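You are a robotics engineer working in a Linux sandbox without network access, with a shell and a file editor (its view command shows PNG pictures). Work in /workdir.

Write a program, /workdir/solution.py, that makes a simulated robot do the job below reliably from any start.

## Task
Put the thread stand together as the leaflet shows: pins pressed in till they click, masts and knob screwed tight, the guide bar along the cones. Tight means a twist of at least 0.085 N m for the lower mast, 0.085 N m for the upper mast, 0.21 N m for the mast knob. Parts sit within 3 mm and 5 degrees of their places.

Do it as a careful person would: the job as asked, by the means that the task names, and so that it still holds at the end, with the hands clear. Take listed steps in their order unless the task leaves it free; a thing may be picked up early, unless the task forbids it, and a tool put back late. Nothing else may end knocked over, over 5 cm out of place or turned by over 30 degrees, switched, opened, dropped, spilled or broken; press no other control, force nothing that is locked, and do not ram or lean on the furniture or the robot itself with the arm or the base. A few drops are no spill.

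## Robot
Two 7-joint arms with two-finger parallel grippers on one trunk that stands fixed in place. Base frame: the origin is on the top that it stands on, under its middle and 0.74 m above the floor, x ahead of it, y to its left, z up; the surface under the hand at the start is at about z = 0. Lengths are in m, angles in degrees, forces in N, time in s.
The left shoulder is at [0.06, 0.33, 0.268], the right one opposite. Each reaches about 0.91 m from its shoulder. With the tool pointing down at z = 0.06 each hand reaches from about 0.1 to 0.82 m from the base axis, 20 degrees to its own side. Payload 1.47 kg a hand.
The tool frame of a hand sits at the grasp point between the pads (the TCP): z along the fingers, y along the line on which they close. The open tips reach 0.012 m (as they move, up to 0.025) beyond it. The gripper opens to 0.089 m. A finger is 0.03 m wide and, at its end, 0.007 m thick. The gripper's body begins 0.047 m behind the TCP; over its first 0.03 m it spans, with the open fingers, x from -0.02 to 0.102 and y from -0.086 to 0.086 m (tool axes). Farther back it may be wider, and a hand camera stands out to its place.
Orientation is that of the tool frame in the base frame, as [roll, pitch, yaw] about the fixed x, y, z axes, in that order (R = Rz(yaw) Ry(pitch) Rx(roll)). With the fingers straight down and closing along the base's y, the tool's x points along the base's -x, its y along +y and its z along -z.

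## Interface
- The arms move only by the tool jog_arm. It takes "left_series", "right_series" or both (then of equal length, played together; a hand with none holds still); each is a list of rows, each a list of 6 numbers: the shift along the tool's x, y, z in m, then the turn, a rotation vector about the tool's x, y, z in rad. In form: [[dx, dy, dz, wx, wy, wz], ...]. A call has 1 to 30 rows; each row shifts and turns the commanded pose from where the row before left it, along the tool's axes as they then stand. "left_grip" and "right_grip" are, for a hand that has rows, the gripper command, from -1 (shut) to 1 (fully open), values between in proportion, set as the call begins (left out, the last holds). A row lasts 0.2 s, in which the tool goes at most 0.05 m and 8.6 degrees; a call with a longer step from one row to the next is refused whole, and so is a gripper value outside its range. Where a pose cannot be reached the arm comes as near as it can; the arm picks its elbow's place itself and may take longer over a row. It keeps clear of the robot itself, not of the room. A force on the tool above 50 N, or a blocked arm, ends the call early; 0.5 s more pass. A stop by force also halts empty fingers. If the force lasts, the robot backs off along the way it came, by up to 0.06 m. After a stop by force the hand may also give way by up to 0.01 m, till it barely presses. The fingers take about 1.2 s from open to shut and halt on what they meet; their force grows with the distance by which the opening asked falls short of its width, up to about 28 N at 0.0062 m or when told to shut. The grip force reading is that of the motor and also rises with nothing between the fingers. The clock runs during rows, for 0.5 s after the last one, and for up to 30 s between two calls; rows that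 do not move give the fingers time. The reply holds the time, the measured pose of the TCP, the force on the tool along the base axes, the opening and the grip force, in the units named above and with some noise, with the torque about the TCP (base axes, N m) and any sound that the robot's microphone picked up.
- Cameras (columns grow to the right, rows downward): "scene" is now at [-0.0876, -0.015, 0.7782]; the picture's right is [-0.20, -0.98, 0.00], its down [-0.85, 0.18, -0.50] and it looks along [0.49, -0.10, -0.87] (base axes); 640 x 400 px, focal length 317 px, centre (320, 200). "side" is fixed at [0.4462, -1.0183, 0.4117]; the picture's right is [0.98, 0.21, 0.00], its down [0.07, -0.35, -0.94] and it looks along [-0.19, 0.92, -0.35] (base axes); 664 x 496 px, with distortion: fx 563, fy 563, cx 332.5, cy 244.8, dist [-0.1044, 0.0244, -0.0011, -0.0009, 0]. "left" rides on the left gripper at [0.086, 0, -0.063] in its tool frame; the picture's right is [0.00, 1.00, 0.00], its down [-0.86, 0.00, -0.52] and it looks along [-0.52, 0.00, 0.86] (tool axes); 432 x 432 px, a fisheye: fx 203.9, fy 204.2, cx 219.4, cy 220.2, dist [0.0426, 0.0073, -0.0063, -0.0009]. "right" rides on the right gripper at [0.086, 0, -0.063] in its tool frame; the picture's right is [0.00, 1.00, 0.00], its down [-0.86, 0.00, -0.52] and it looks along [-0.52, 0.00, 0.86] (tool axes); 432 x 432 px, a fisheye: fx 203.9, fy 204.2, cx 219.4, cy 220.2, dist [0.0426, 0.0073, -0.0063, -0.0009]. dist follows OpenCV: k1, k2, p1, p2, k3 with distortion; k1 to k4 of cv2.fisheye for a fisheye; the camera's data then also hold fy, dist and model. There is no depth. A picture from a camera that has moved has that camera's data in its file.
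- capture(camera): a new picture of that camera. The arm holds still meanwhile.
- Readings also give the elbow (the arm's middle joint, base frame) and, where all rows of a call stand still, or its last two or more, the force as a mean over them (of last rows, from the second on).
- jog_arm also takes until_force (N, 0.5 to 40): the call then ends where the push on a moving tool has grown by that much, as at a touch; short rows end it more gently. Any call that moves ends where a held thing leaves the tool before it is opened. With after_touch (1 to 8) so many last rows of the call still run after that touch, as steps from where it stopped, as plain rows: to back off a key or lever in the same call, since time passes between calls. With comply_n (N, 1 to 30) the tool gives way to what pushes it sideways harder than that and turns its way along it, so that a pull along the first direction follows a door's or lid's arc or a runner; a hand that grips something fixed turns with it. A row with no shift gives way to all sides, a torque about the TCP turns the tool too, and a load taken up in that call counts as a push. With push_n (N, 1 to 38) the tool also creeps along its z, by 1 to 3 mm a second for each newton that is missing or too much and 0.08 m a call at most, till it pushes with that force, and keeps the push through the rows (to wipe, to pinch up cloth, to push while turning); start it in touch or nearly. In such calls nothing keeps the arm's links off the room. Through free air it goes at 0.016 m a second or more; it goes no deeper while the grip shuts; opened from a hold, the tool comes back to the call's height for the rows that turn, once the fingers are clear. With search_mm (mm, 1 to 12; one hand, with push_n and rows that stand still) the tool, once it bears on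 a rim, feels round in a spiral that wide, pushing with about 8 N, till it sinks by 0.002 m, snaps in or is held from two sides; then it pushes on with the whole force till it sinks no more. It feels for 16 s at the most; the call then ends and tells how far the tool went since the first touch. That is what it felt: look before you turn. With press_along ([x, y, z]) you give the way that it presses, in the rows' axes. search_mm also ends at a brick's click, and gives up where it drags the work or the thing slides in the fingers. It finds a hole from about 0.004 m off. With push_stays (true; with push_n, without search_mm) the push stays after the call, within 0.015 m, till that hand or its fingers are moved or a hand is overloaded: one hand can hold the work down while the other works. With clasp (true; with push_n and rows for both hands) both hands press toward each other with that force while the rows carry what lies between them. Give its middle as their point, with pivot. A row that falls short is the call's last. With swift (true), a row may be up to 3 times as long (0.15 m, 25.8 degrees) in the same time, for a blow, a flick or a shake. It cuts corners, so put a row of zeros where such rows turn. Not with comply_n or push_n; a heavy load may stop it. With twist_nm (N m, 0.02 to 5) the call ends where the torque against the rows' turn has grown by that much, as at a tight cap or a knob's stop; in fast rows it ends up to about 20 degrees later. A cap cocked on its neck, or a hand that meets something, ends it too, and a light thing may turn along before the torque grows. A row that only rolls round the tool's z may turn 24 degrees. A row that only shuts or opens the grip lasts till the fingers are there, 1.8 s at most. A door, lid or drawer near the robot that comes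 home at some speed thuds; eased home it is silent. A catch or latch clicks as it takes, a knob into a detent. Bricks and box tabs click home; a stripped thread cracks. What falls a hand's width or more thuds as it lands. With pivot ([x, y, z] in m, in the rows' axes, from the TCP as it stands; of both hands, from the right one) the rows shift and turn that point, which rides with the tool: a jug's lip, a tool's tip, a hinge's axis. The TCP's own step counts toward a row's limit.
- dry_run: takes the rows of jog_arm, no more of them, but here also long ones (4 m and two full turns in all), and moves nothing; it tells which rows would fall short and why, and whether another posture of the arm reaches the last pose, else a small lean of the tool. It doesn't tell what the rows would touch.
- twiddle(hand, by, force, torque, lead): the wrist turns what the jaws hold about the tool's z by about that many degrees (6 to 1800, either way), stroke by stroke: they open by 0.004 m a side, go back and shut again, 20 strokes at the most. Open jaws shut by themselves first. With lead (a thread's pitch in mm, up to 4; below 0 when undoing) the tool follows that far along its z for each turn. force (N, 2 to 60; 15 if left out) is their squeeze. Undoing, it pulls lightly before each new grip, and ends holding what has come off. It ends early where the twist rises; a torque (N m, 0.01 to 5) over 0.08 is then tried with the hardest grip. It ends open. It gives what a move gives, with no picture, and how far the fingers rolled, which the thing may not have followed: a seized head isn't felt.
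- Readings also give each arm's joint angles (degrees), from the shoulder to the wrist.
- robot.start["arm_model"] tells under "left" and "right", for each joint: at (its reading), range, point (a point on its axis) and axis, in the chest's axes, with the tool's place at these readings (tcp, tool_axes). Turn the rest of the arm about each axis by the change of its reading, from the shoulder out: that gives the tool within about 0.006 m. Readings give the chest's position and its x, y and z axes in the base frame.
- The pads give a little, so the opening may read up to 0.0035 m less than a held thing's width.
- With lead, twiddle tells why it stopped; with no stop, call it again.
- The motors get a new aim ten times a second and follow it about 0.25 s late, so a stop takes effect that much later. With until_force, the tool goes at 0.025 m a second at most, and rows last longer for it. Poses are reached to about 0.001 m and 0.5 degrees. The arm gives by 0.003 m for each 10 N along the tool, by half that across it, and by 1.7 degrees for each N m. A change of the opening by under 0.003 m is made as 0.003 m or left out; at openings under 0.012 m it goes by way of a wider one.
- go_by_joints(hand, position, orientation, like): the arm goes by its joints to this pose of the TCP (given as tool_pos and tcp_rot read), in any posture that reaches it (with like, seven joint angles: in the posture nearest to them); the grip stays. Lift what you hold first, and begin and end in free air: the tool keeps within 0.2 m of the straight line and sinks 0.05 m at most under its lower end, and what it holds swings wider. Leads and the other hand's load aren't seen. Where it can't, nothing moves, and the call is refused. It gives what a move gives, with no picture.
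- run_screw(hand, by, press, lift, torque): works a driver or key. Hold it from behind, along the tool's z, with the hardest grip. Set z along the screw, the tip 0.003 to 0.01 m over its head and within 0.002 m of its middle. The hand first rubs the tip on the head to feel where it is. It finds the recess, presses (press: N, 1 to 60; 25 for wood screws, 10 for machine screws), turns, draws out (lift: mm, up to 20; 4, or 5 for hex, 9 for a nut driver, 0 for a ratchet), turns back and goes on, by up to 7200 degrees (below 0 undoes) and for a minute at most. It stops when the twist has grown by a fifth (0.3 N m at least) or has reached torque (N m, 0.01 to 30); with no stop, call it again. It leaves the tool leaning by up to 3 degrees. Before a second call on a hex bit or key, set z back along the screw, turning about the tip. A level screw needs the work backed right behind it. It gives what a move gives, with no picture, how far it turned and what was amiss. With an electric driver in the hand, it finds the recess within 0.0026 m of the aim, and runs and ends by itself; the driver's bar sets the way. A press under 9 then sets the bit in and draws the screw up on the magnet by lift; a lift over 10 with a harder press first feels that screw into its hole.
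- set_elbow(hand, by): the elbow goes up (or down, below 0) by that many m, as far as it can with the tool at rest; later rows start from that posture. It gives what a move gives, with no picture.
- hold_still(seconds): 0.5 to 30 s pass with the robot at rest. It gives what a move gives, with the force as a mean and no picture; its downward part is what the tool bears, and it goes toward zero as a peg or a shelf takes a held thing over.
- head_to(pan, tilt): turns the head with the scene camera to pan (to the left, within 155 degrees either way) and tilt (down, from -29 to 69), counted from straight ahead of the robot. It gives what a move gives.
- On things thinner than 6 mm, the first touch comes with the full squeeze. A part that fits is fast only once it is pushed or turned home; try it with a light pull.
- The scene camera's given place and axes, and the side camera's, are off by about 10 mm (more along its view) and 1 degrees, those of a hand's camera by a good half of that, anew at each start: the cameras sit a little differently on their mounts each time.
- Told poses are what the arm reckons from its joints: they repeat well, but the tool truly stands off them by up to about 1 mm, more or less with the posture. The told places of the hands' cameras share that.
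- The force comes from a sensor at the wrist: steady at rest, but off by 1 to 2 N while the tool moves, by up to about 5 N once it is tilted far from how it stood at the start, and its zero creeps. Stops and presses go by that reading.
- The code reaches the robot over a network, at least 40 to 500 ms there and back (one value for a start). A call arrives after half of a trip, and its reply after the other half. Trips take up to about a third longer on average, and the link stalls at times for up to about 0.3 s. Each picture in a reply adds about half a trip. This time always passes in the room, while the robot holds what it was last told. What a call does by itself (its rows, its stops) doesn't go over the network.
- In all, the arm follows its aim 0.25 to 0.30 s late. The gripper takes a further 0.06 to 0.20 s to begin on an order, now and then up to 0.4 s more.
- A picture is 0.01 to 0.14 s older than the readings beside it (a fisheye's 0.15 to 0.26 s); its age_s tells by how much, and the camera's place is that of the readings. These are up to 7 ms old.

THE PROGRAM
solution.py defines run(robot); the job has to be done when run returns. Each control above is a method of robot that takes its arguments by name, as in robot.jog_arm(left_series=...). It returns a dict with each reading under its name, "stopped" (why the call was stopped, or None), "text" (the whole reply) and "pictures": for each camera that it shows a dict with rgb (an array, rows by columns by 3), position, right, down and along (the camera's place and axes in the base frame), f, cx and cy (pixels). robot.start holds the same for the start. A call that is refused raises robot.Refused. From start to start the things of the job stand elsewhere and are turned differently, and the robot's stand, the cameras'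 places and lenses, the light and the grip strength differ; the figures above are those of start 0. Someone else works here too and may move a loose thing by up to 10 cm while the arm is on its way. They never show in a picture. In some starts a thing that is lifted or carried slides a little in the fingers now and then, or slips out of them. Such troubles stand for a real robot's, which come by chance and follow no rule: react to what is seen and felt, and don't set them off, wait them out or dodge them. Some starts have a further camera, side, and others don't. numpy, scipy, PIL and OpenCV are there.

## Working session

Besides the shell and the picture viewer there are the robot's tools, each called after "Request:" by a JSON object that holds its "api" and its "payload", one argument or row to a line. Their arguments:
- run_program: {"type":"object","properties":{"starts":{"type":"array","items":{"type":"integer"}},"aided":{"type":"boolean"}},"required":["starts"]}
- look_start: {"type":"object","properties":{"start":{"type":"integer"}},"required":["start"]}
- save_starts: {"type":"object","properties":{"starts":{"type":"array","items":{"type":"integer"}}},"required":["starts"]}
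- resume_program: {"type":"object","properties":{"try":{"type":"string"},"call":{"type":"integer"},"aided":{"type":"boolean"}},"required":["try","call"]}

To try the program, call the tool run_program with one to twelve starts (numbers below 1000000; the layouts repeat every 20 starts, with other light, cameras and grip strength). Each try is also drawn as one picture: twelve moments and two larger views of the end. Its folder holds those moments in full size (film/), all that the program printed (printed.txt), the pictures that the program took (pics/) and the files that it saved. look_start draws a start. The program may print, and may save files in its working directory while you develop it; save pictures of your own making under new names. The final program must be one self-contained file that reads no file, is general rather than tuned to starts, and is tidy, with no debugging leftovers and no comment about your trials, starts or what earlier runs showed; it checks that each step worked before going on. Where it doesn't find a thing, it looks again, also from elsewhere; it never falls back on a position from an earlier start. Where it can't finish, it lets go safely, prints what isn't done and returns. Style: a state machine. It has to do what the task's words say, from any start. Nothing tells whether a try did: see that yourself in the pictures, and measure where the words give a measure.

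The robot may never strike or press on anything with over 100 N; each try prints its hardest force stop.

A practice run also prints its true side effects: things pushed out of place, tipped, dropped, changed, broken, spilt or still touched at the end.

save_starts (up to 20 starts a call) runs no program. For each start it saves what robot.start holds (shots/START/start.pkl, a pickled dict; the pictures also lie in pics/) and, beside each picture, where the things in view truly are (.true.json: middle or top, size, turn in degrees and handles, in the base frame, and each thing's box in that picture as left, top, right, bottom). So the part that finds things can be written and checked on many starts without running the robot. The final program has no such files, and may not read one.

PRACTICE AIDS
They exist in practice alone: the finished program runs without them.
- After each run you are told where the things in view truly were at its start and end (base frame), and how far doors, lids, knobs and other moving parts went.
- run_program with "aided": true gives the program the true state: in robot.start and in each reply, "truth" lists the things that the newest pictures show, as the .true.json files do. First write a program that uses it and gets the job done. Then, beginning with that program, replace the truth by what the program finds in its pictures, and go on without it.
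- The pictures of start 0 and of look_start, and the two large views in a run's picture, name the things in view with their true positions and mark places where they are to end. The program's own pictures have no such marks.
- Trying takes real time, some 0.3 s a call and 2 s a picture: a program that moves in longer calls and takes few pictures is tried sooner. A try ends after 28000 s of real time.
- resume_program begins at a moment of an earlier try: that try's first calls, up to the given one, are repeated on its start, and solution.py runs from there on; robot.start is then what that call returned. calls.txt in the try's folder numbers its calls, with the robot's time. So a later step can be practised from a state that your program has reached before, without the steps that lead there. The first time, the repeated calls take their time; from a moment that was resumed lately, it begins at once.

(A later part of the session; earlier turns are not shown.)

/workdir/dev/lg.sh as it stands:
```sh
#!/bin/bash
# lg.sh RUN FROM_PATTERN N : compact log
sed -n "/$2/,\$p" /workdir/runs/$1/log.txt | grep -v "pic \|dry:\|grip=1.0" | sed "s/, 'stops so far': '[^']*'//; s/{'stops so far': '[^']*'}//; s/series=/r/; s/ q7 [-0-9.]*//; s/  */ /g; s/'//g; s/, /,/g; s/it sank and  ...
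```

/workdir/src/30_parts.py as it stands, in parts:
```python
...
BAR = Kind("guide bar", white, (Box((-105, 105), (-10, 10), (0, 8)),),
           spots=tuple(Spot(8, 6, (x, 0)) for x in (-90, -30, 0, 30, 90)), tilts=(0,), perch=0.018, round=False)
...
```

```bash
cd /workdir; free -g | head -2
cat runs/023_start5/printed.txt | tail -3; cat runs/023_start19/printed.txt | tail -3; tail -2 runs/023_start5/log.txt | cut -c1-150; tail -3 runs/023_start19/log.txt | cut -c1-150; dmesg 2>/dev/null | grep -i "killed" | tail -3; dev/lg.sh 023_start15 "FIT upper mast" 75 190 | grep -v "NEXT\|PLAN\|PICK\|CARRY"
```

```text
               total        used        free      shared  buff/cache   available
Mem:               3           0           3           0           0           3
  89.8    pic 17 left call 60
  94.9    pic 18 left call 63
 267.9     jog l series=1 grip=-0.42 -> [207.4, -67.6, 184.1] F [0.3, -0.2, 0.3] w 0.0259 q7 -112.8  foot 135.3
 269.6 FIND middle pin call 118
 275.0    pic 29 left call 121
 940.8 FIT upper mast call 323
 944.6 jog r force=3.0 r13 -> [335.9,-179.9,201.1] F [-0.9,0.2,0.7] w 0.016 {stopped: row 11 (right): touch} foot 137.4
 946.3 jog r force=8.0 r4 -> [335.8,-180.3,194.4] F [-0.6,0.4,0.0] w 0.016 foot 130.7
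 948.2 jog r force=6.0 r5 -> [335.5,-179.5,189.0] F [-3.7,1.6,1.2] w 0.016 {stopped: row 4 (right): touch} foot 125.3
 948.2 FASTEN upper mast call 326
1012.5 twi r by=1800 force=25 torque=0.2 lead=1 -> [335.0,-179.8,183.6] F [-0.5,-0.1,0.3] w 0.0249 {fingers roll: 1100.0,strokes: 7} 
1048.3 twi r by=1800 force=25 torque=0.2 lead=1 -> [335.4,-179.2,181.8] F [-0.6,-0.1,0.1] w 0.0249 {stopped: the twist at the wrist rose to the torque asked for,fingers roll: 310.0,strokes: 
1061.7 twi r by=1800 force=25 torque=0.2 lead=1 -> [335.6,-179.2,181.8] F [-0.8,-0.1,0.0] w 0.0244 {stopped: the twist at the wrist rose to the torque asked for,fingers roll: 12.0,strokes: 2
1082.8 twi r by=1800 force=25 torque=0.2 lead=1 -> [335.9,-178.9,181.5] F [-0.6,0.0,0.0] w 0.0249 {stopped: the twist at the wrist rose to the torque asked for,fingers roll: 2.0,strokes: 2} 
1096.0 twi r by=1800 force=25 torque=0.2 lead=1 -> [335.9,-179.1,181.4] F [-0.7,-0.2,0.1] w 0.0249 {stopped: the twist at the wrist rose to the torque asked for,fingers roll: 1.0,strokes: 2}
1096.0 SETBACK the thread does not tighten
1096.0 RECOVER upper mast call 331
1097.6 jog r r1 grip=-0.24 -> [335.9,-179.1,181.4] F [-0.8,-0.3,0.1] w 0.0336 
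1115.8 FIND upper mast call 342
1131.7 found upper mast 0.60 at [335.2,-178.9,172.4] tilt 0 ERR [1.2,0.1,0.4] truetilt 0
1131.7 plan right lean 0 slant 0 roll -34->-34 w 15.9 cost 0.00 cpu 0.1
1143.1 jog r r13 grip=-0.24 -> [334.5,-179.2,278.3] F [-0.8,-0.3,0.0] w 0.0339 
1143.1 fit: upper mast 0.54 at [335.8,-179.3,172.4] tilt 0 ERR [1.8,-0.3,0.4] truetilt 0 moved [0.5,-0.4,-0.0]
1143.1 fit: upper mast 0.55 at [335.6,-179.3,172.3] tilt 0 ERR [1.6,-0.3,0.3] truetilt 0 moved [0.3,-0.3,-0.0]
1149.6 jog r force=6.0 r18 -> [335.7,-179.4,185.9] F [-1.0,0.0,0.2] w 0.0339 
1151.3 jog r r1 grip=-1.0 -> [335.7,-179.5,185.9] F [-0.9,0.0,0.2] w 0.016 
1151.3 FASTEN upper mast call 357
1163.5 twi r by=1800 force=25 torque=0.2 lead=1 -> [335.5,-179.6,185.8] F [-0.9,-0.1,0.0] w 0.0249 {stopped: the twist at the wrist rose to the torque asked for,fingers roll: 1.0,strokes: 2}
1176.1 twi r by=1800 force=25 torque=0.2 lead=1 -> [335.2,-179.5,185.6] F [-0.5,0.2,0.1] w 0.0249 {stopped: the twist at the wrist rose to the torque asked for,fingers roll: 1.0,strokes: 2} 
1189.0 twi r by=1800 force=25 torque=0.2 lead=1 -> [334.5,-179.0,185.2] F [-0.8,0.1,-0.2] w 0.0249 {stopped: the twist at the wrist rose to the torque asked for,fingers roll: 1.0,strokes: 2}
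1202.0 twi r by=1800 force=25 torque=0.2 lead=1 -> [334.8,-179.2,184.9] F [-1.0,0.0,-0.1] w 0.0249 {stopped: the twist at the wrist rose to the torque asked for,fingers roll: 1.0,strokes: 2}
1214.9 twi r by=1800 force=25 torque=0.2 lead=1 -> [334.8,-179.6,184.8] F [-0.7,0.0,0.1] w 0.0249 {stopped: the twist at the wrist rose to the torque asked for,fingers roll: 1.0,strokes: 2} 
1214.9 SETBACK the thread does not tighten
1214.9 RECOVER upper mast call 362
1216.3 jog r r1 grip=-0.24 -> [334.8,-179.6,184.8] F [-0.6,0.1,0.0] w 0.0336 
1233.2 FIND upper mast call 373
1248.8 found upper mast 0.61 at [335.1,-178.8,172.5] tilt 0 ERR [1.1,0.2,0.5] truetilt 0
1248.8 plan right lean 0 slant 0 roll -64->-64 w 15.9 cost 0.00 cpu 0.1
1259.0 jog r r9 grip=-0.24 -> [334.2,-179.0,278.5] F [-0.8,-0.1,-0.3] w 0.0339 
1259.0 fit: upper mast 0.56 at [335.4,-179.0,172.5] tilt 0 ERR [1.4,0.0,0.5] truetilt 0 moved [0.3,-0.2,-0.0]
1259.0 fit: upper mast 0.58 at [335.4,-178.9,172.4] tilt 0 ERR [1.4,0.1,0.4] truetilt 0 moved [0.3,-0.2,-0.0]
1265.4 jog r force=6.0 r18 -> [335.6,-178.6,185.7] F [-0.8,-0.1,0.1] w 0.0339 
1267.2 jog r r1 grip=-1.0 -> [335.5,-178.8,185.7] F [-1.3,-0.9,0.2] w 0.0157 
1267.2 FASTEN upper mast call 388
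1279.1 twi r by=1800 force=25 torque=0.2 lead=1 -> [335.9,-179.4,185.7] F [-0.8,-0.1,-0.4] w 0.0249 {stopped: the twist at the wrist rose to the torque asked for,fingers roll: 1.0,strokes: 2
1292.5 twi r by=1800 force=25 torque=0.2 lead=1 -> [335.6,-179.8,185.3] F [-0.6,-0.1,-0.2] w 0.0249 {stopped: the twist at the wrist rose to the torque asked for,fingers roll: 1.0,strokes: 2
1305.7 twi r by=1800 force=25 torque=0.2 lead=1 -> [335.2,-181.3,185.1] F [-0.6,-0.1,-0.2] w 0.0244 {stopped: the twist at the wrist rose to the torque asked for,fingers roll: 8.0,strokes: 2
1317.8 twi r by=1800 force=25 torque=0.2 lead=1 -> [335.1,-181.0,184.7] F [-1.0,0.0,-0.2] w 0.0249 {stopped: the twist at the wrist rose to the torque asked for,fingers roll: 1.0,strokes: 2}
1317.8 CHECK upper mast call 392
1319.2 jog r r1 grip=-0.24 -> [335.1,-181.0,184.7] F [-0.9,-0.1,-0.3] w 0.0336 
1321.1 fit: upper mast 0.55 at [335.7,-178.7,171.4] tilt 0 ERR [1.7,0.3,-0.6] truetilt 0 moved [-0.4,0.0,-0.1]
1321.1 REVIEW guide bar call 395
1336.7 fit: pincushion 0.86 at [345.4,-259.0,38.9] tilt 0 ERR [2.4,1.0,-0.1] truetilt 0 moved [-0.0,1.3,-0.1]
1336.7 fit: red cone 0.93 at [244.0,-110.7,75.6] tilt 0 ERR [1.0,0.3,-0.4] truetilt 0 moved [1.4,-1.8,0.1]
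1336.7 fit: yellow cone 0.70 at [258.6,-191.7,76.2] tilt 1 ERR [1.6,0.3,0.2] truetilt 0 moved [1.3,0.9,0.7]
1336.7 fit: blue cone 0.92 at [271.8,-275.7,75.4] tilt 0 ERR [2.8,0.3,-0.6] truetilt 0 moved [-0.3,0.6,-0.1]
1336.7 plan right lean 0 slant 0 roll -42->67 w 20.0 cost 1.08 cpu 0.2
1346.3 jog r r30 grip=-0.15 -> [288.9,-511.2,145.8] F [-0.7,0.1,-0.2] w 0.0381 
1348.0 fit: guide bar 1.03 at [285.0,-481.3,22.0] tilt 0 ERR [1.0,0.7,0.0] truetilt 0 moved [0.4,2.8,0.0]
1348.0 fit: guide bar 1.03 at [285.0,-481.4,22.0] tilt 0 ERR [1.0,0.6,0.0] truetilt 0 moved [0.1,2.3,0.0]
1353.1 jog r force=6.0 r8 -> [290.2,-508.0,36.0] F [-0.8,-0.1,0.0] w 0.0381 
1354.9 jog r r1 grip=-1.0 -> [290.2,-508.3,36.2] F [-0.9,-0.3,0.0] w 0.0199 
1357.2 jog r force=10.0 r7 -> [290.5,-508.6,51.0] F [-0.9,0.1,-0.7] w 0.0199 foot 33.2
1366.1 fit: guide bar 0.89 at [334.3,-178.4,266.5] tilt 0 ERR [0.3,0.6,1.5] truetilt 0 moved [-0.4,-0.3,-0.6]
1366.1 FIT guide bar call 415
1370.5 jog r force=3.0 r13 -> [331.1,-150.8,231.8] F [-0.8,0.1,-0.3] w 0.0196 foot 215.4
1372.8 jog r force=6.0 r7 -> [331.7,-151.1,223.3] F [-1.7,-0.1,0.5] w 0.0196 {stopped: row 7 (right): touch} foot 206.9
1372.8 CHECK guide bar call 417
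1374.4 jog r r1 grip=-0.15 -> [331.6,-151.1,223.2] F [-0.9,0.0,-0.2] w 0.0381 foot 206.8
1376.2 fit: guide bar 0.86 at [336.2,-178.2,210.7] tilt 0 ERR [1.2,0.8,1.7] truetilt 0 moved [0.1,0.5,1.7]
```

```bash
cd /workdir && wc src/*.py && free -m && nproc
```

```text
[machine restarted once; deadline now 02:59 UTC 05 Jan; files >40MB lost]
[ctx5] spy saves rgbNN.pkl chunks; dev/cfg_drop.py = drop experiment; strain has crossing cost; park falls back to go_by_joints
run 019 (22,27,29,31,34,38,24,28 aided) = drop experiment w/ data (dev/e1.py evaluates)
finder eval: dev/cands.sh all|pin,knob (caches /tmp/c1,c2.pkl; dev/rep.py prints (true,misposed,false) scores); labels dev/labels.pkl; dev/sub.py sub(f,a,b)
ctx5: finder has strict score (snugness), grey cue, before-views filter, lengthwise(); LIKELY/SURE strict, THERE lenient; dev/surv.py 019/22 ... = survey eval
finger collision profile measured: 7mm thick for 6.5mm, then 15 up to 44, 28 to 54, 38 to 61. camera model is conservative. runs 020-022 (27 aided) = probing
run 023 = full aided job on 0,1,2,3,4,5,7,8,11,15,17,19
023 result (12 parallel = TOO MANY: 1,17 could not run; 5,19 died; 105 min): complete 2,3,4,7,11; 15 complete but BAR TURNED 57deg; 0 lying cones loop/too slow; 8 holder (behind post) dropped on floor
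   20   121   780 src/00_head.py
   84   252  2178 src/10_geometry.py
   43   200  1748 src/15_solids.py
  129   699  6162 src/20_view.py
   78   463  3653 src/25_base.py
  176   816  6780 src/30_parts.py
  218  1539 12006 src/35_find.py
  221  1177 10503 src/40_arm.py
  253  1677 12808 src/45_plan.py
  273  1774 14834 src/50_cell.py
  316  1465 13983 src/60_job.py
 1811 10183 85435 total
               total        used        free      shared  buff/cache   available
Mem:            3984         255        3822          13          61        3729
Swap:              0           0           0
2
```

```bash
cd /workdir && cat src/60_job.py
```

```text
# ---------------------------------------------------------------- the job

class State(Enum):
    SURVEY = auto()  # calibrate the cameras and note where things are
    NEXT = auto()  # take up the leaflet's next step
    FIND = auto()  # look for its part
    PLAN = auto()  # choose an arm, a grasp and a way to put the part down
    PICK = auto()
    SET_DOWN = auto()  # where the part can be taken in a better way
    CARRY = auto()  # to over its seat
    LOCATE = auto()  # find the base anew
    FIT = auto()  # put the part on or in
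    FASTEN = auto()  # press or screw it home
    CHECK = auto()  # let go and look
    RECOVER = auto()  # after a setback
    REVIEW = auto()  # look over the finished stand
    STOP = auto()


class Job:
    TRIES = 10  # setbacks allowed in one step
    HOVER = 0.04  # a carried part waits this far over what takes it, in case it has slid

    def __init__(self, robot):
        self.robot, self.table, self.steps = robot, Table(robot), leaflet_steps()
        self.step = self.arm = self.grasp = self.place = self.trouble = self.failed_in = None
        self.part = None  # the thing that the step is about
        self.last_seen = None  # where to look for it first
        self.to_seat = self.just_seen = self.base_located = self.reviewed = False
        self.ruled_out = []  # (arm, tool pose) that proved out of reach in this step
        self.setbacks = self.repairs = 0

    def run(self):
        state = State.SURVEY
        while state is not State.STOP:
            try:
                state = getattr(self, state.name.lower())()
            except (Setback, self.robot.Refused) as trouble:
                self.trouble, self.failed_in, self.setbacks = trouble, state, self.setbacks + 1
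                state = State.STOP if self.step is None or self.setbacks > self.TRIES else State.RECOVER
        self.finish()

    # -- the held part

    @property
    def holding(self):
        return self.arm is not None and len(self.arm.cargo) > 0

    def held(self):
        return Thing(self.step.kind, self.arm.pose @ self.grasp.hold)

    def foot_height(self):
        return self.held().pose[2, 3]

    def over_seat(self, height):
        """The tool pose that has the held part upright over its seat, its foot at this height."""
        seat, part = self.step.seat(self.table.base, height), (self.place @ self.grasp.hold)[:3, :3]
        rotation = swing(part[:, 2], Z) @ part
        if not self.step.kind.round:
            rotation = turn(Z, wrap(2 * (bearing(seat[:3, 0]) - bearing(rotation[:, 0]))) / 2) @ rotation
        return frame(seat[:3, 3], rotation) @ inverse(self.grasp.hold)

    def gripped(self):
        return self.arm.opening > 0.55 * self.grasp.width

    def bring(self, goal):
        """Carries the part to a tool pose, and corrects the grasp by what the hand camera shows there."""
        table, arm = self.table, self.arm
        table.go(arm, table.way(arm, arm.pose, goal, arm.cargo, self.part))
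        if not self.gripped():
            raise Setback("the part is not in the hand")
        view, tool, expected = arm.look(), arm.pose, self.held()
        slides = [way * length for way in (tool[:3, 2], -Z)[:1 + (self.grasp.lean > 5)]
                  for length in np.arange(-0.004, 0.04, 0.002)]
        guesses = [Thing(expected.kind, shifted(expected.pose, slide)) for slide in slides]
        best = max(guesses, key=lambda thing: verdict(thing, [view]) - 3 * np.linalg.norm(thing.centre - expected.centre))
        seen = refine(best, [view], [0.0015, 0.0003, 0.003, 0.2, 1.5, 0.2], tool[:3, :3], (3, 2, 2))
        if seen.score > THERE:
            self.grasp.hold = inverse(tool) @ seen.pose
        return table.mask(view, [self.held()])

    def lift(self):
        """Raises the part a little, unless it is fast."""
        return self.arm.feel(shifted(self.arm.pose, 0.015 * Z), 10.0) < 0.008

    def let_go(self):
        self.arm.grip(self.grasp.opening)
        self.arm.cargo = self.arm.cargo[:0]
        self.arm.move(self.grasp.before(self.arm.pose), rest=2, exact=False)

    def forget_part(self):
        self.table.loose = [thing for thing in self.table.loose if thing is not self.part]

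    def note_part(self, thing):
        self.forget_part()
        self.part, self.last_seen = thing, thing.centre
        self.table.loose.append(thing)

    def complete(self):
        self.forget_part()
        self.step.part = Thing(self.step.kind, self.step.seat(self.table.base, self.step.home))
        self.table.fitted.append(self.step.part)
        self.reviewed = False
        return State.NEXT

    # -- the states

    def survey(self):
        self.table.survey()
        return State.NEXT

    def next(self):
        self.step = next((step for step in self.steps if not step.part), None)
        if not self.reviewed and (self.step is None or self.step.kind is BAR):
            return State.REVIEW
        if self.step is None:
            return State.STOP
        self.setbacks, self.ruled_out, self.just_seen = 0, [], False
        seat = self.step.seat(self.table.base, 0.0)[:3, 3]
        known = [thing for thing in self.table.loose if thing.kind is self.step.kind]
        self.part = min(known, key=lambda thing: gap(thing.centre, seat) - thing.score, default=None)
        self.last_seen = self.part.centre if self.part else seat
        if self.part and self.part.tilt < 25 and self.part.kind is not KNOB:
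            return State.PLAN
        return State.FIND

    def find(self):
        self.forget_part()
        thing = self.table.hunt(self.step, self.last_seen, CLOSE if self.part else HIGH)
        self.table.suspected = []
        if thing is None:
            self.trouble = f"no {self.step.kind.name} is to be seen"
            return State.STOP
        self.note_part(thing)
        self.just_seen = True
        if self.step.holds(thing, self.table.base) and not self.step.needs_force:
            return self.complete()
        return State.PLAN

    def plan(self):
        for arm in [arm for arm in self.table.out if arm.askew]:
            self.table.park(arm)
        plan = Planner(self.table, self.step, self.part, self.ruled_out).best()
        self.arm, self.grasp, self.place, self.to_seat = plan.arm, plan.grasp, plan.place, plan.to_seat
        return State.PICK

    def sight(self):
        """The part's pose as the hand camera shows it just before the grasp."""
        part, view = self.part, self.arm.look()
        slide = np.array([0.004, 0.004, 0, 0, 0, 3.0 * (part.lying or not part.kind.round)])
        seen = refine(part, [view], slide, reaches=(5, 3, 2))
        if seen.score < THERE or gap(seen.centre, part.centre) > 0.006:
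            if self.just_seen and seen.score > THERE / 2:
                return part.pose
            self.table.missed += [part] * self.just_seen
            raise Setback("the part is not where it was")
        if part.views:
            seen = refine(settle(part, part.views + (view,), self.table.supports), [view], slide / 3, reaches=(3, 2))
        rotation = swing(part.pose[:3, 2], seen.pose[:3, 2]) @ part.pose[:3, :3] if part.kind.round else seen.pose[:3, :3]
        return frame(seen.centre, rotation) @ frame(-part.kind.middle)

    def pick(self):
        table, arm, grasp = self.table, self.arm, self.grasp
        table.go(arm, table.free_way(arm, grasp.before(grasp.pose)), opening=grasp.opening)
        pose = self.sight()
        grasp.pose = pose @ inverse(grasp.hold)
        grasp.pose = shifted(grasp.pose, Z * max(0.0, sunk(apply(grasp.pose, gripper_points(grasp.width)), table.supports) + 0.001))
        arm.move(grasp.pose @ frame(Z * (0.022 - grasp.backoff)))
        if arm.feel(grasp.pose, 6.0) > 0.005:
            table.missed.append(self.part)
            raise Setback("something is in the fingers' way")
        grasp.hold = inverse(arm.pose) @ pose
        arm.grip(0.0)
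        if abs(arm.opening - grasp.width + 0.001) > 0.005:
            table.missed.append(self.part)
            self.let_go()
            raise Setback("the fingers did not close on the part")
        arm.cargo, self.base_located = grasp.load(self.step.kind), False
        if self.step.holds(self.part, table.base):
            return State.FASTEN
        self.step.rolled = 0.0
        if not self.lift():
            table.missed.append(self.part)
            raise Setback("the part does not come up")
        return State.CARRY if self.to_seat else State.SET_DOWN

    def set_down(self):
        self.bring(shifted(self.place, self.HOVER * Z))
        if self.arm.feel(shifted(self.place, -0.003 * Z), 3.0) > 0.007 and self.step.kind is PIN and not self.held().lying:
            self.arm.seek(4, 9)
        self.note_part(self.held())
        self.let_go()
        return State.FIND

    def carry(self):
        view = self.bring(self.over_seat(self.step.meets + self.HOVER))
        return State.FIT if self.base_located or self.table.base_stands(view) else State.LOCATE

    def locate(self):
        self.table.find_base(self.arm)
        self.base_located = True
        return State.CARRY

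    def fit(self):
        arm, step = self.arm, self.step
        if step.kind is PIN:
            arm.feel(self.over_seat(step.meets - 0.003), 2.0)
            arm.seek(4, 15)
        else:
            entered = step.meets - 0.008
            for force in (3.0, 8.0):
                if self.foot_height() > max(entered, step.rests) + 0.0018:
                    arm.feel(self.over_seat(entered), force)
            if self.foot_height() > max(entered, step.rests) + 0.0018:
                arm.seek(5, 9)
            arm.feel(self.over_seat(step.rests - 0.004), 6.0)
            if self.foot_height() > step.rests + step.slack:
                raise Setback("the part does not go on")
        if not self.gripped():
            raise Setback("the part is not in the hand")
        if not step.needs_force:
            return State.CHECK
        if self.grasp.lean < 10:
            return State.FASTEN
        self.note_part(Thing(step.kind, step.seat(self.table.base, step.rests)))
        self.just_seen = False
        self.let_go()
        return State.PLAN

    def press_home(self):
        """The fingers slide down onto the pin's collar, so their height tells how deep it is."""
        arm = self.arm
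        arm.heard = ""
        for _ in range(2):
            arm.press(37)
            tips = arm.pose[2, 3] - tip_reach(arm.opening)
            if self.gripped() and ("snap" in arm.heard or abs(tips - self.step.home - PIN_COLLAR) < 0.003):
                return
        raise Setback("the pin did not click")

    def screw_home(self):
        arm, step = self.arm, self.step
        arm.cargo = arm.cargo[:0]
        self.last_seen = step.seat(self.table.base, 0.0)[:3, 3]
        for _ in range(5):
            rolled, tight = arm.screw(step.torque)
            step.rolled += rolled
            if tight and step.rolled > 0.8 * 360 * (step.rests - step.home) / PITCH:
                return
        raise Setback("the thread does not tighten")

    def fasten(self):
        if self.step.torque:
            self.screw_home()
        else:
            self.press_home()
        return State.CHECK

    def check(self):
        table, step = self.table, self.step
        self.let_go()
        home = Thing(step.kind, step.seat(table.base, step.home))
        self.last_seen = home.centre
        if step.kind is not PIN:
            seen = refine(home, [self.arm.look()], [0.001, 0.001, 0.002, 1, 1, 3 * (not step.kind.round)], reaches=(5, 3, 2))
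            if seen.score < THERE or not step.holds(seen, table.base):
                raise Setback("the part is not in its place")
        return self.complete()

    def recover(self):
        arm, out_of_reach = self.arm, isinstance(self.trouble, OutOfReach)
        if out_of_reach and arm:
            self.ruled_out.append((arm, self.place if self.holding else self.grasp.pose))
        if self.holding and self.gripped() and self.lift():
            if self.to_seat and self.setbacks % 3 and not out_of_reach:
                return State.CARRY if self.base_located else State.LOCATE
            self.place, self.to_seat = self.grasp.pose, False
            return State.SET_DOWN
        if self.holding:
            self.forget_part()
            self.part, self.last_seen = None, arm.pose[:3, 3]
        if self.holding or self.failed_in in (State.PICK, State.FASTEN):
            self.let_go()
        self.table.suspected = [Thing(self.step.kind, self.step.seat(self.table.base, self.step.meets))]
        if self.failed_in in (State.FASTEN, State.CHECK):
            self.table.find_base(arm)
        return State.FIND

    def review(self):
        """Takes up again the steps whose parts are no longer in place."""
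        table, self.reviewed = self.table, True
        views = table.views_of(table.base[:3, 3], 0.3)
        for step in self.steps:
            if step.part and step.kind in (CUSHION, *CONES) and views and self.repairs < 3:
                seen = refine(step.part, views, [0.002, 0.002, 0.003, 2, 2, 0], reaches=(5, 3, 2))
                if seen.score < THERE - 0.05:
                    table.fitted.remove(step.part)
                    step.part, self.repairs = None, self.repairs + 1
        return State.NEXT

    def finish(self):
        """Puts down what is still held, takes the hands away and tells what is left to do."""
        try:
            if self.holding and self.gripped():
                self.arm.feel(shifted(self.arm.pose, -self.held().bottom * Z), 3.0)
                self.let_go()
            for arm in list(self.table.out):
                self.table.park(arm)
        except (Setback, self.robot.Refused):
            pass
        left = [step.name for step in self.steps if not step.part]
        print(f"Not done: {', '.join(left)} ({self.trouble})" if left else "The thread stand is together.")


def run(robot):
    Job(robot).run()
```

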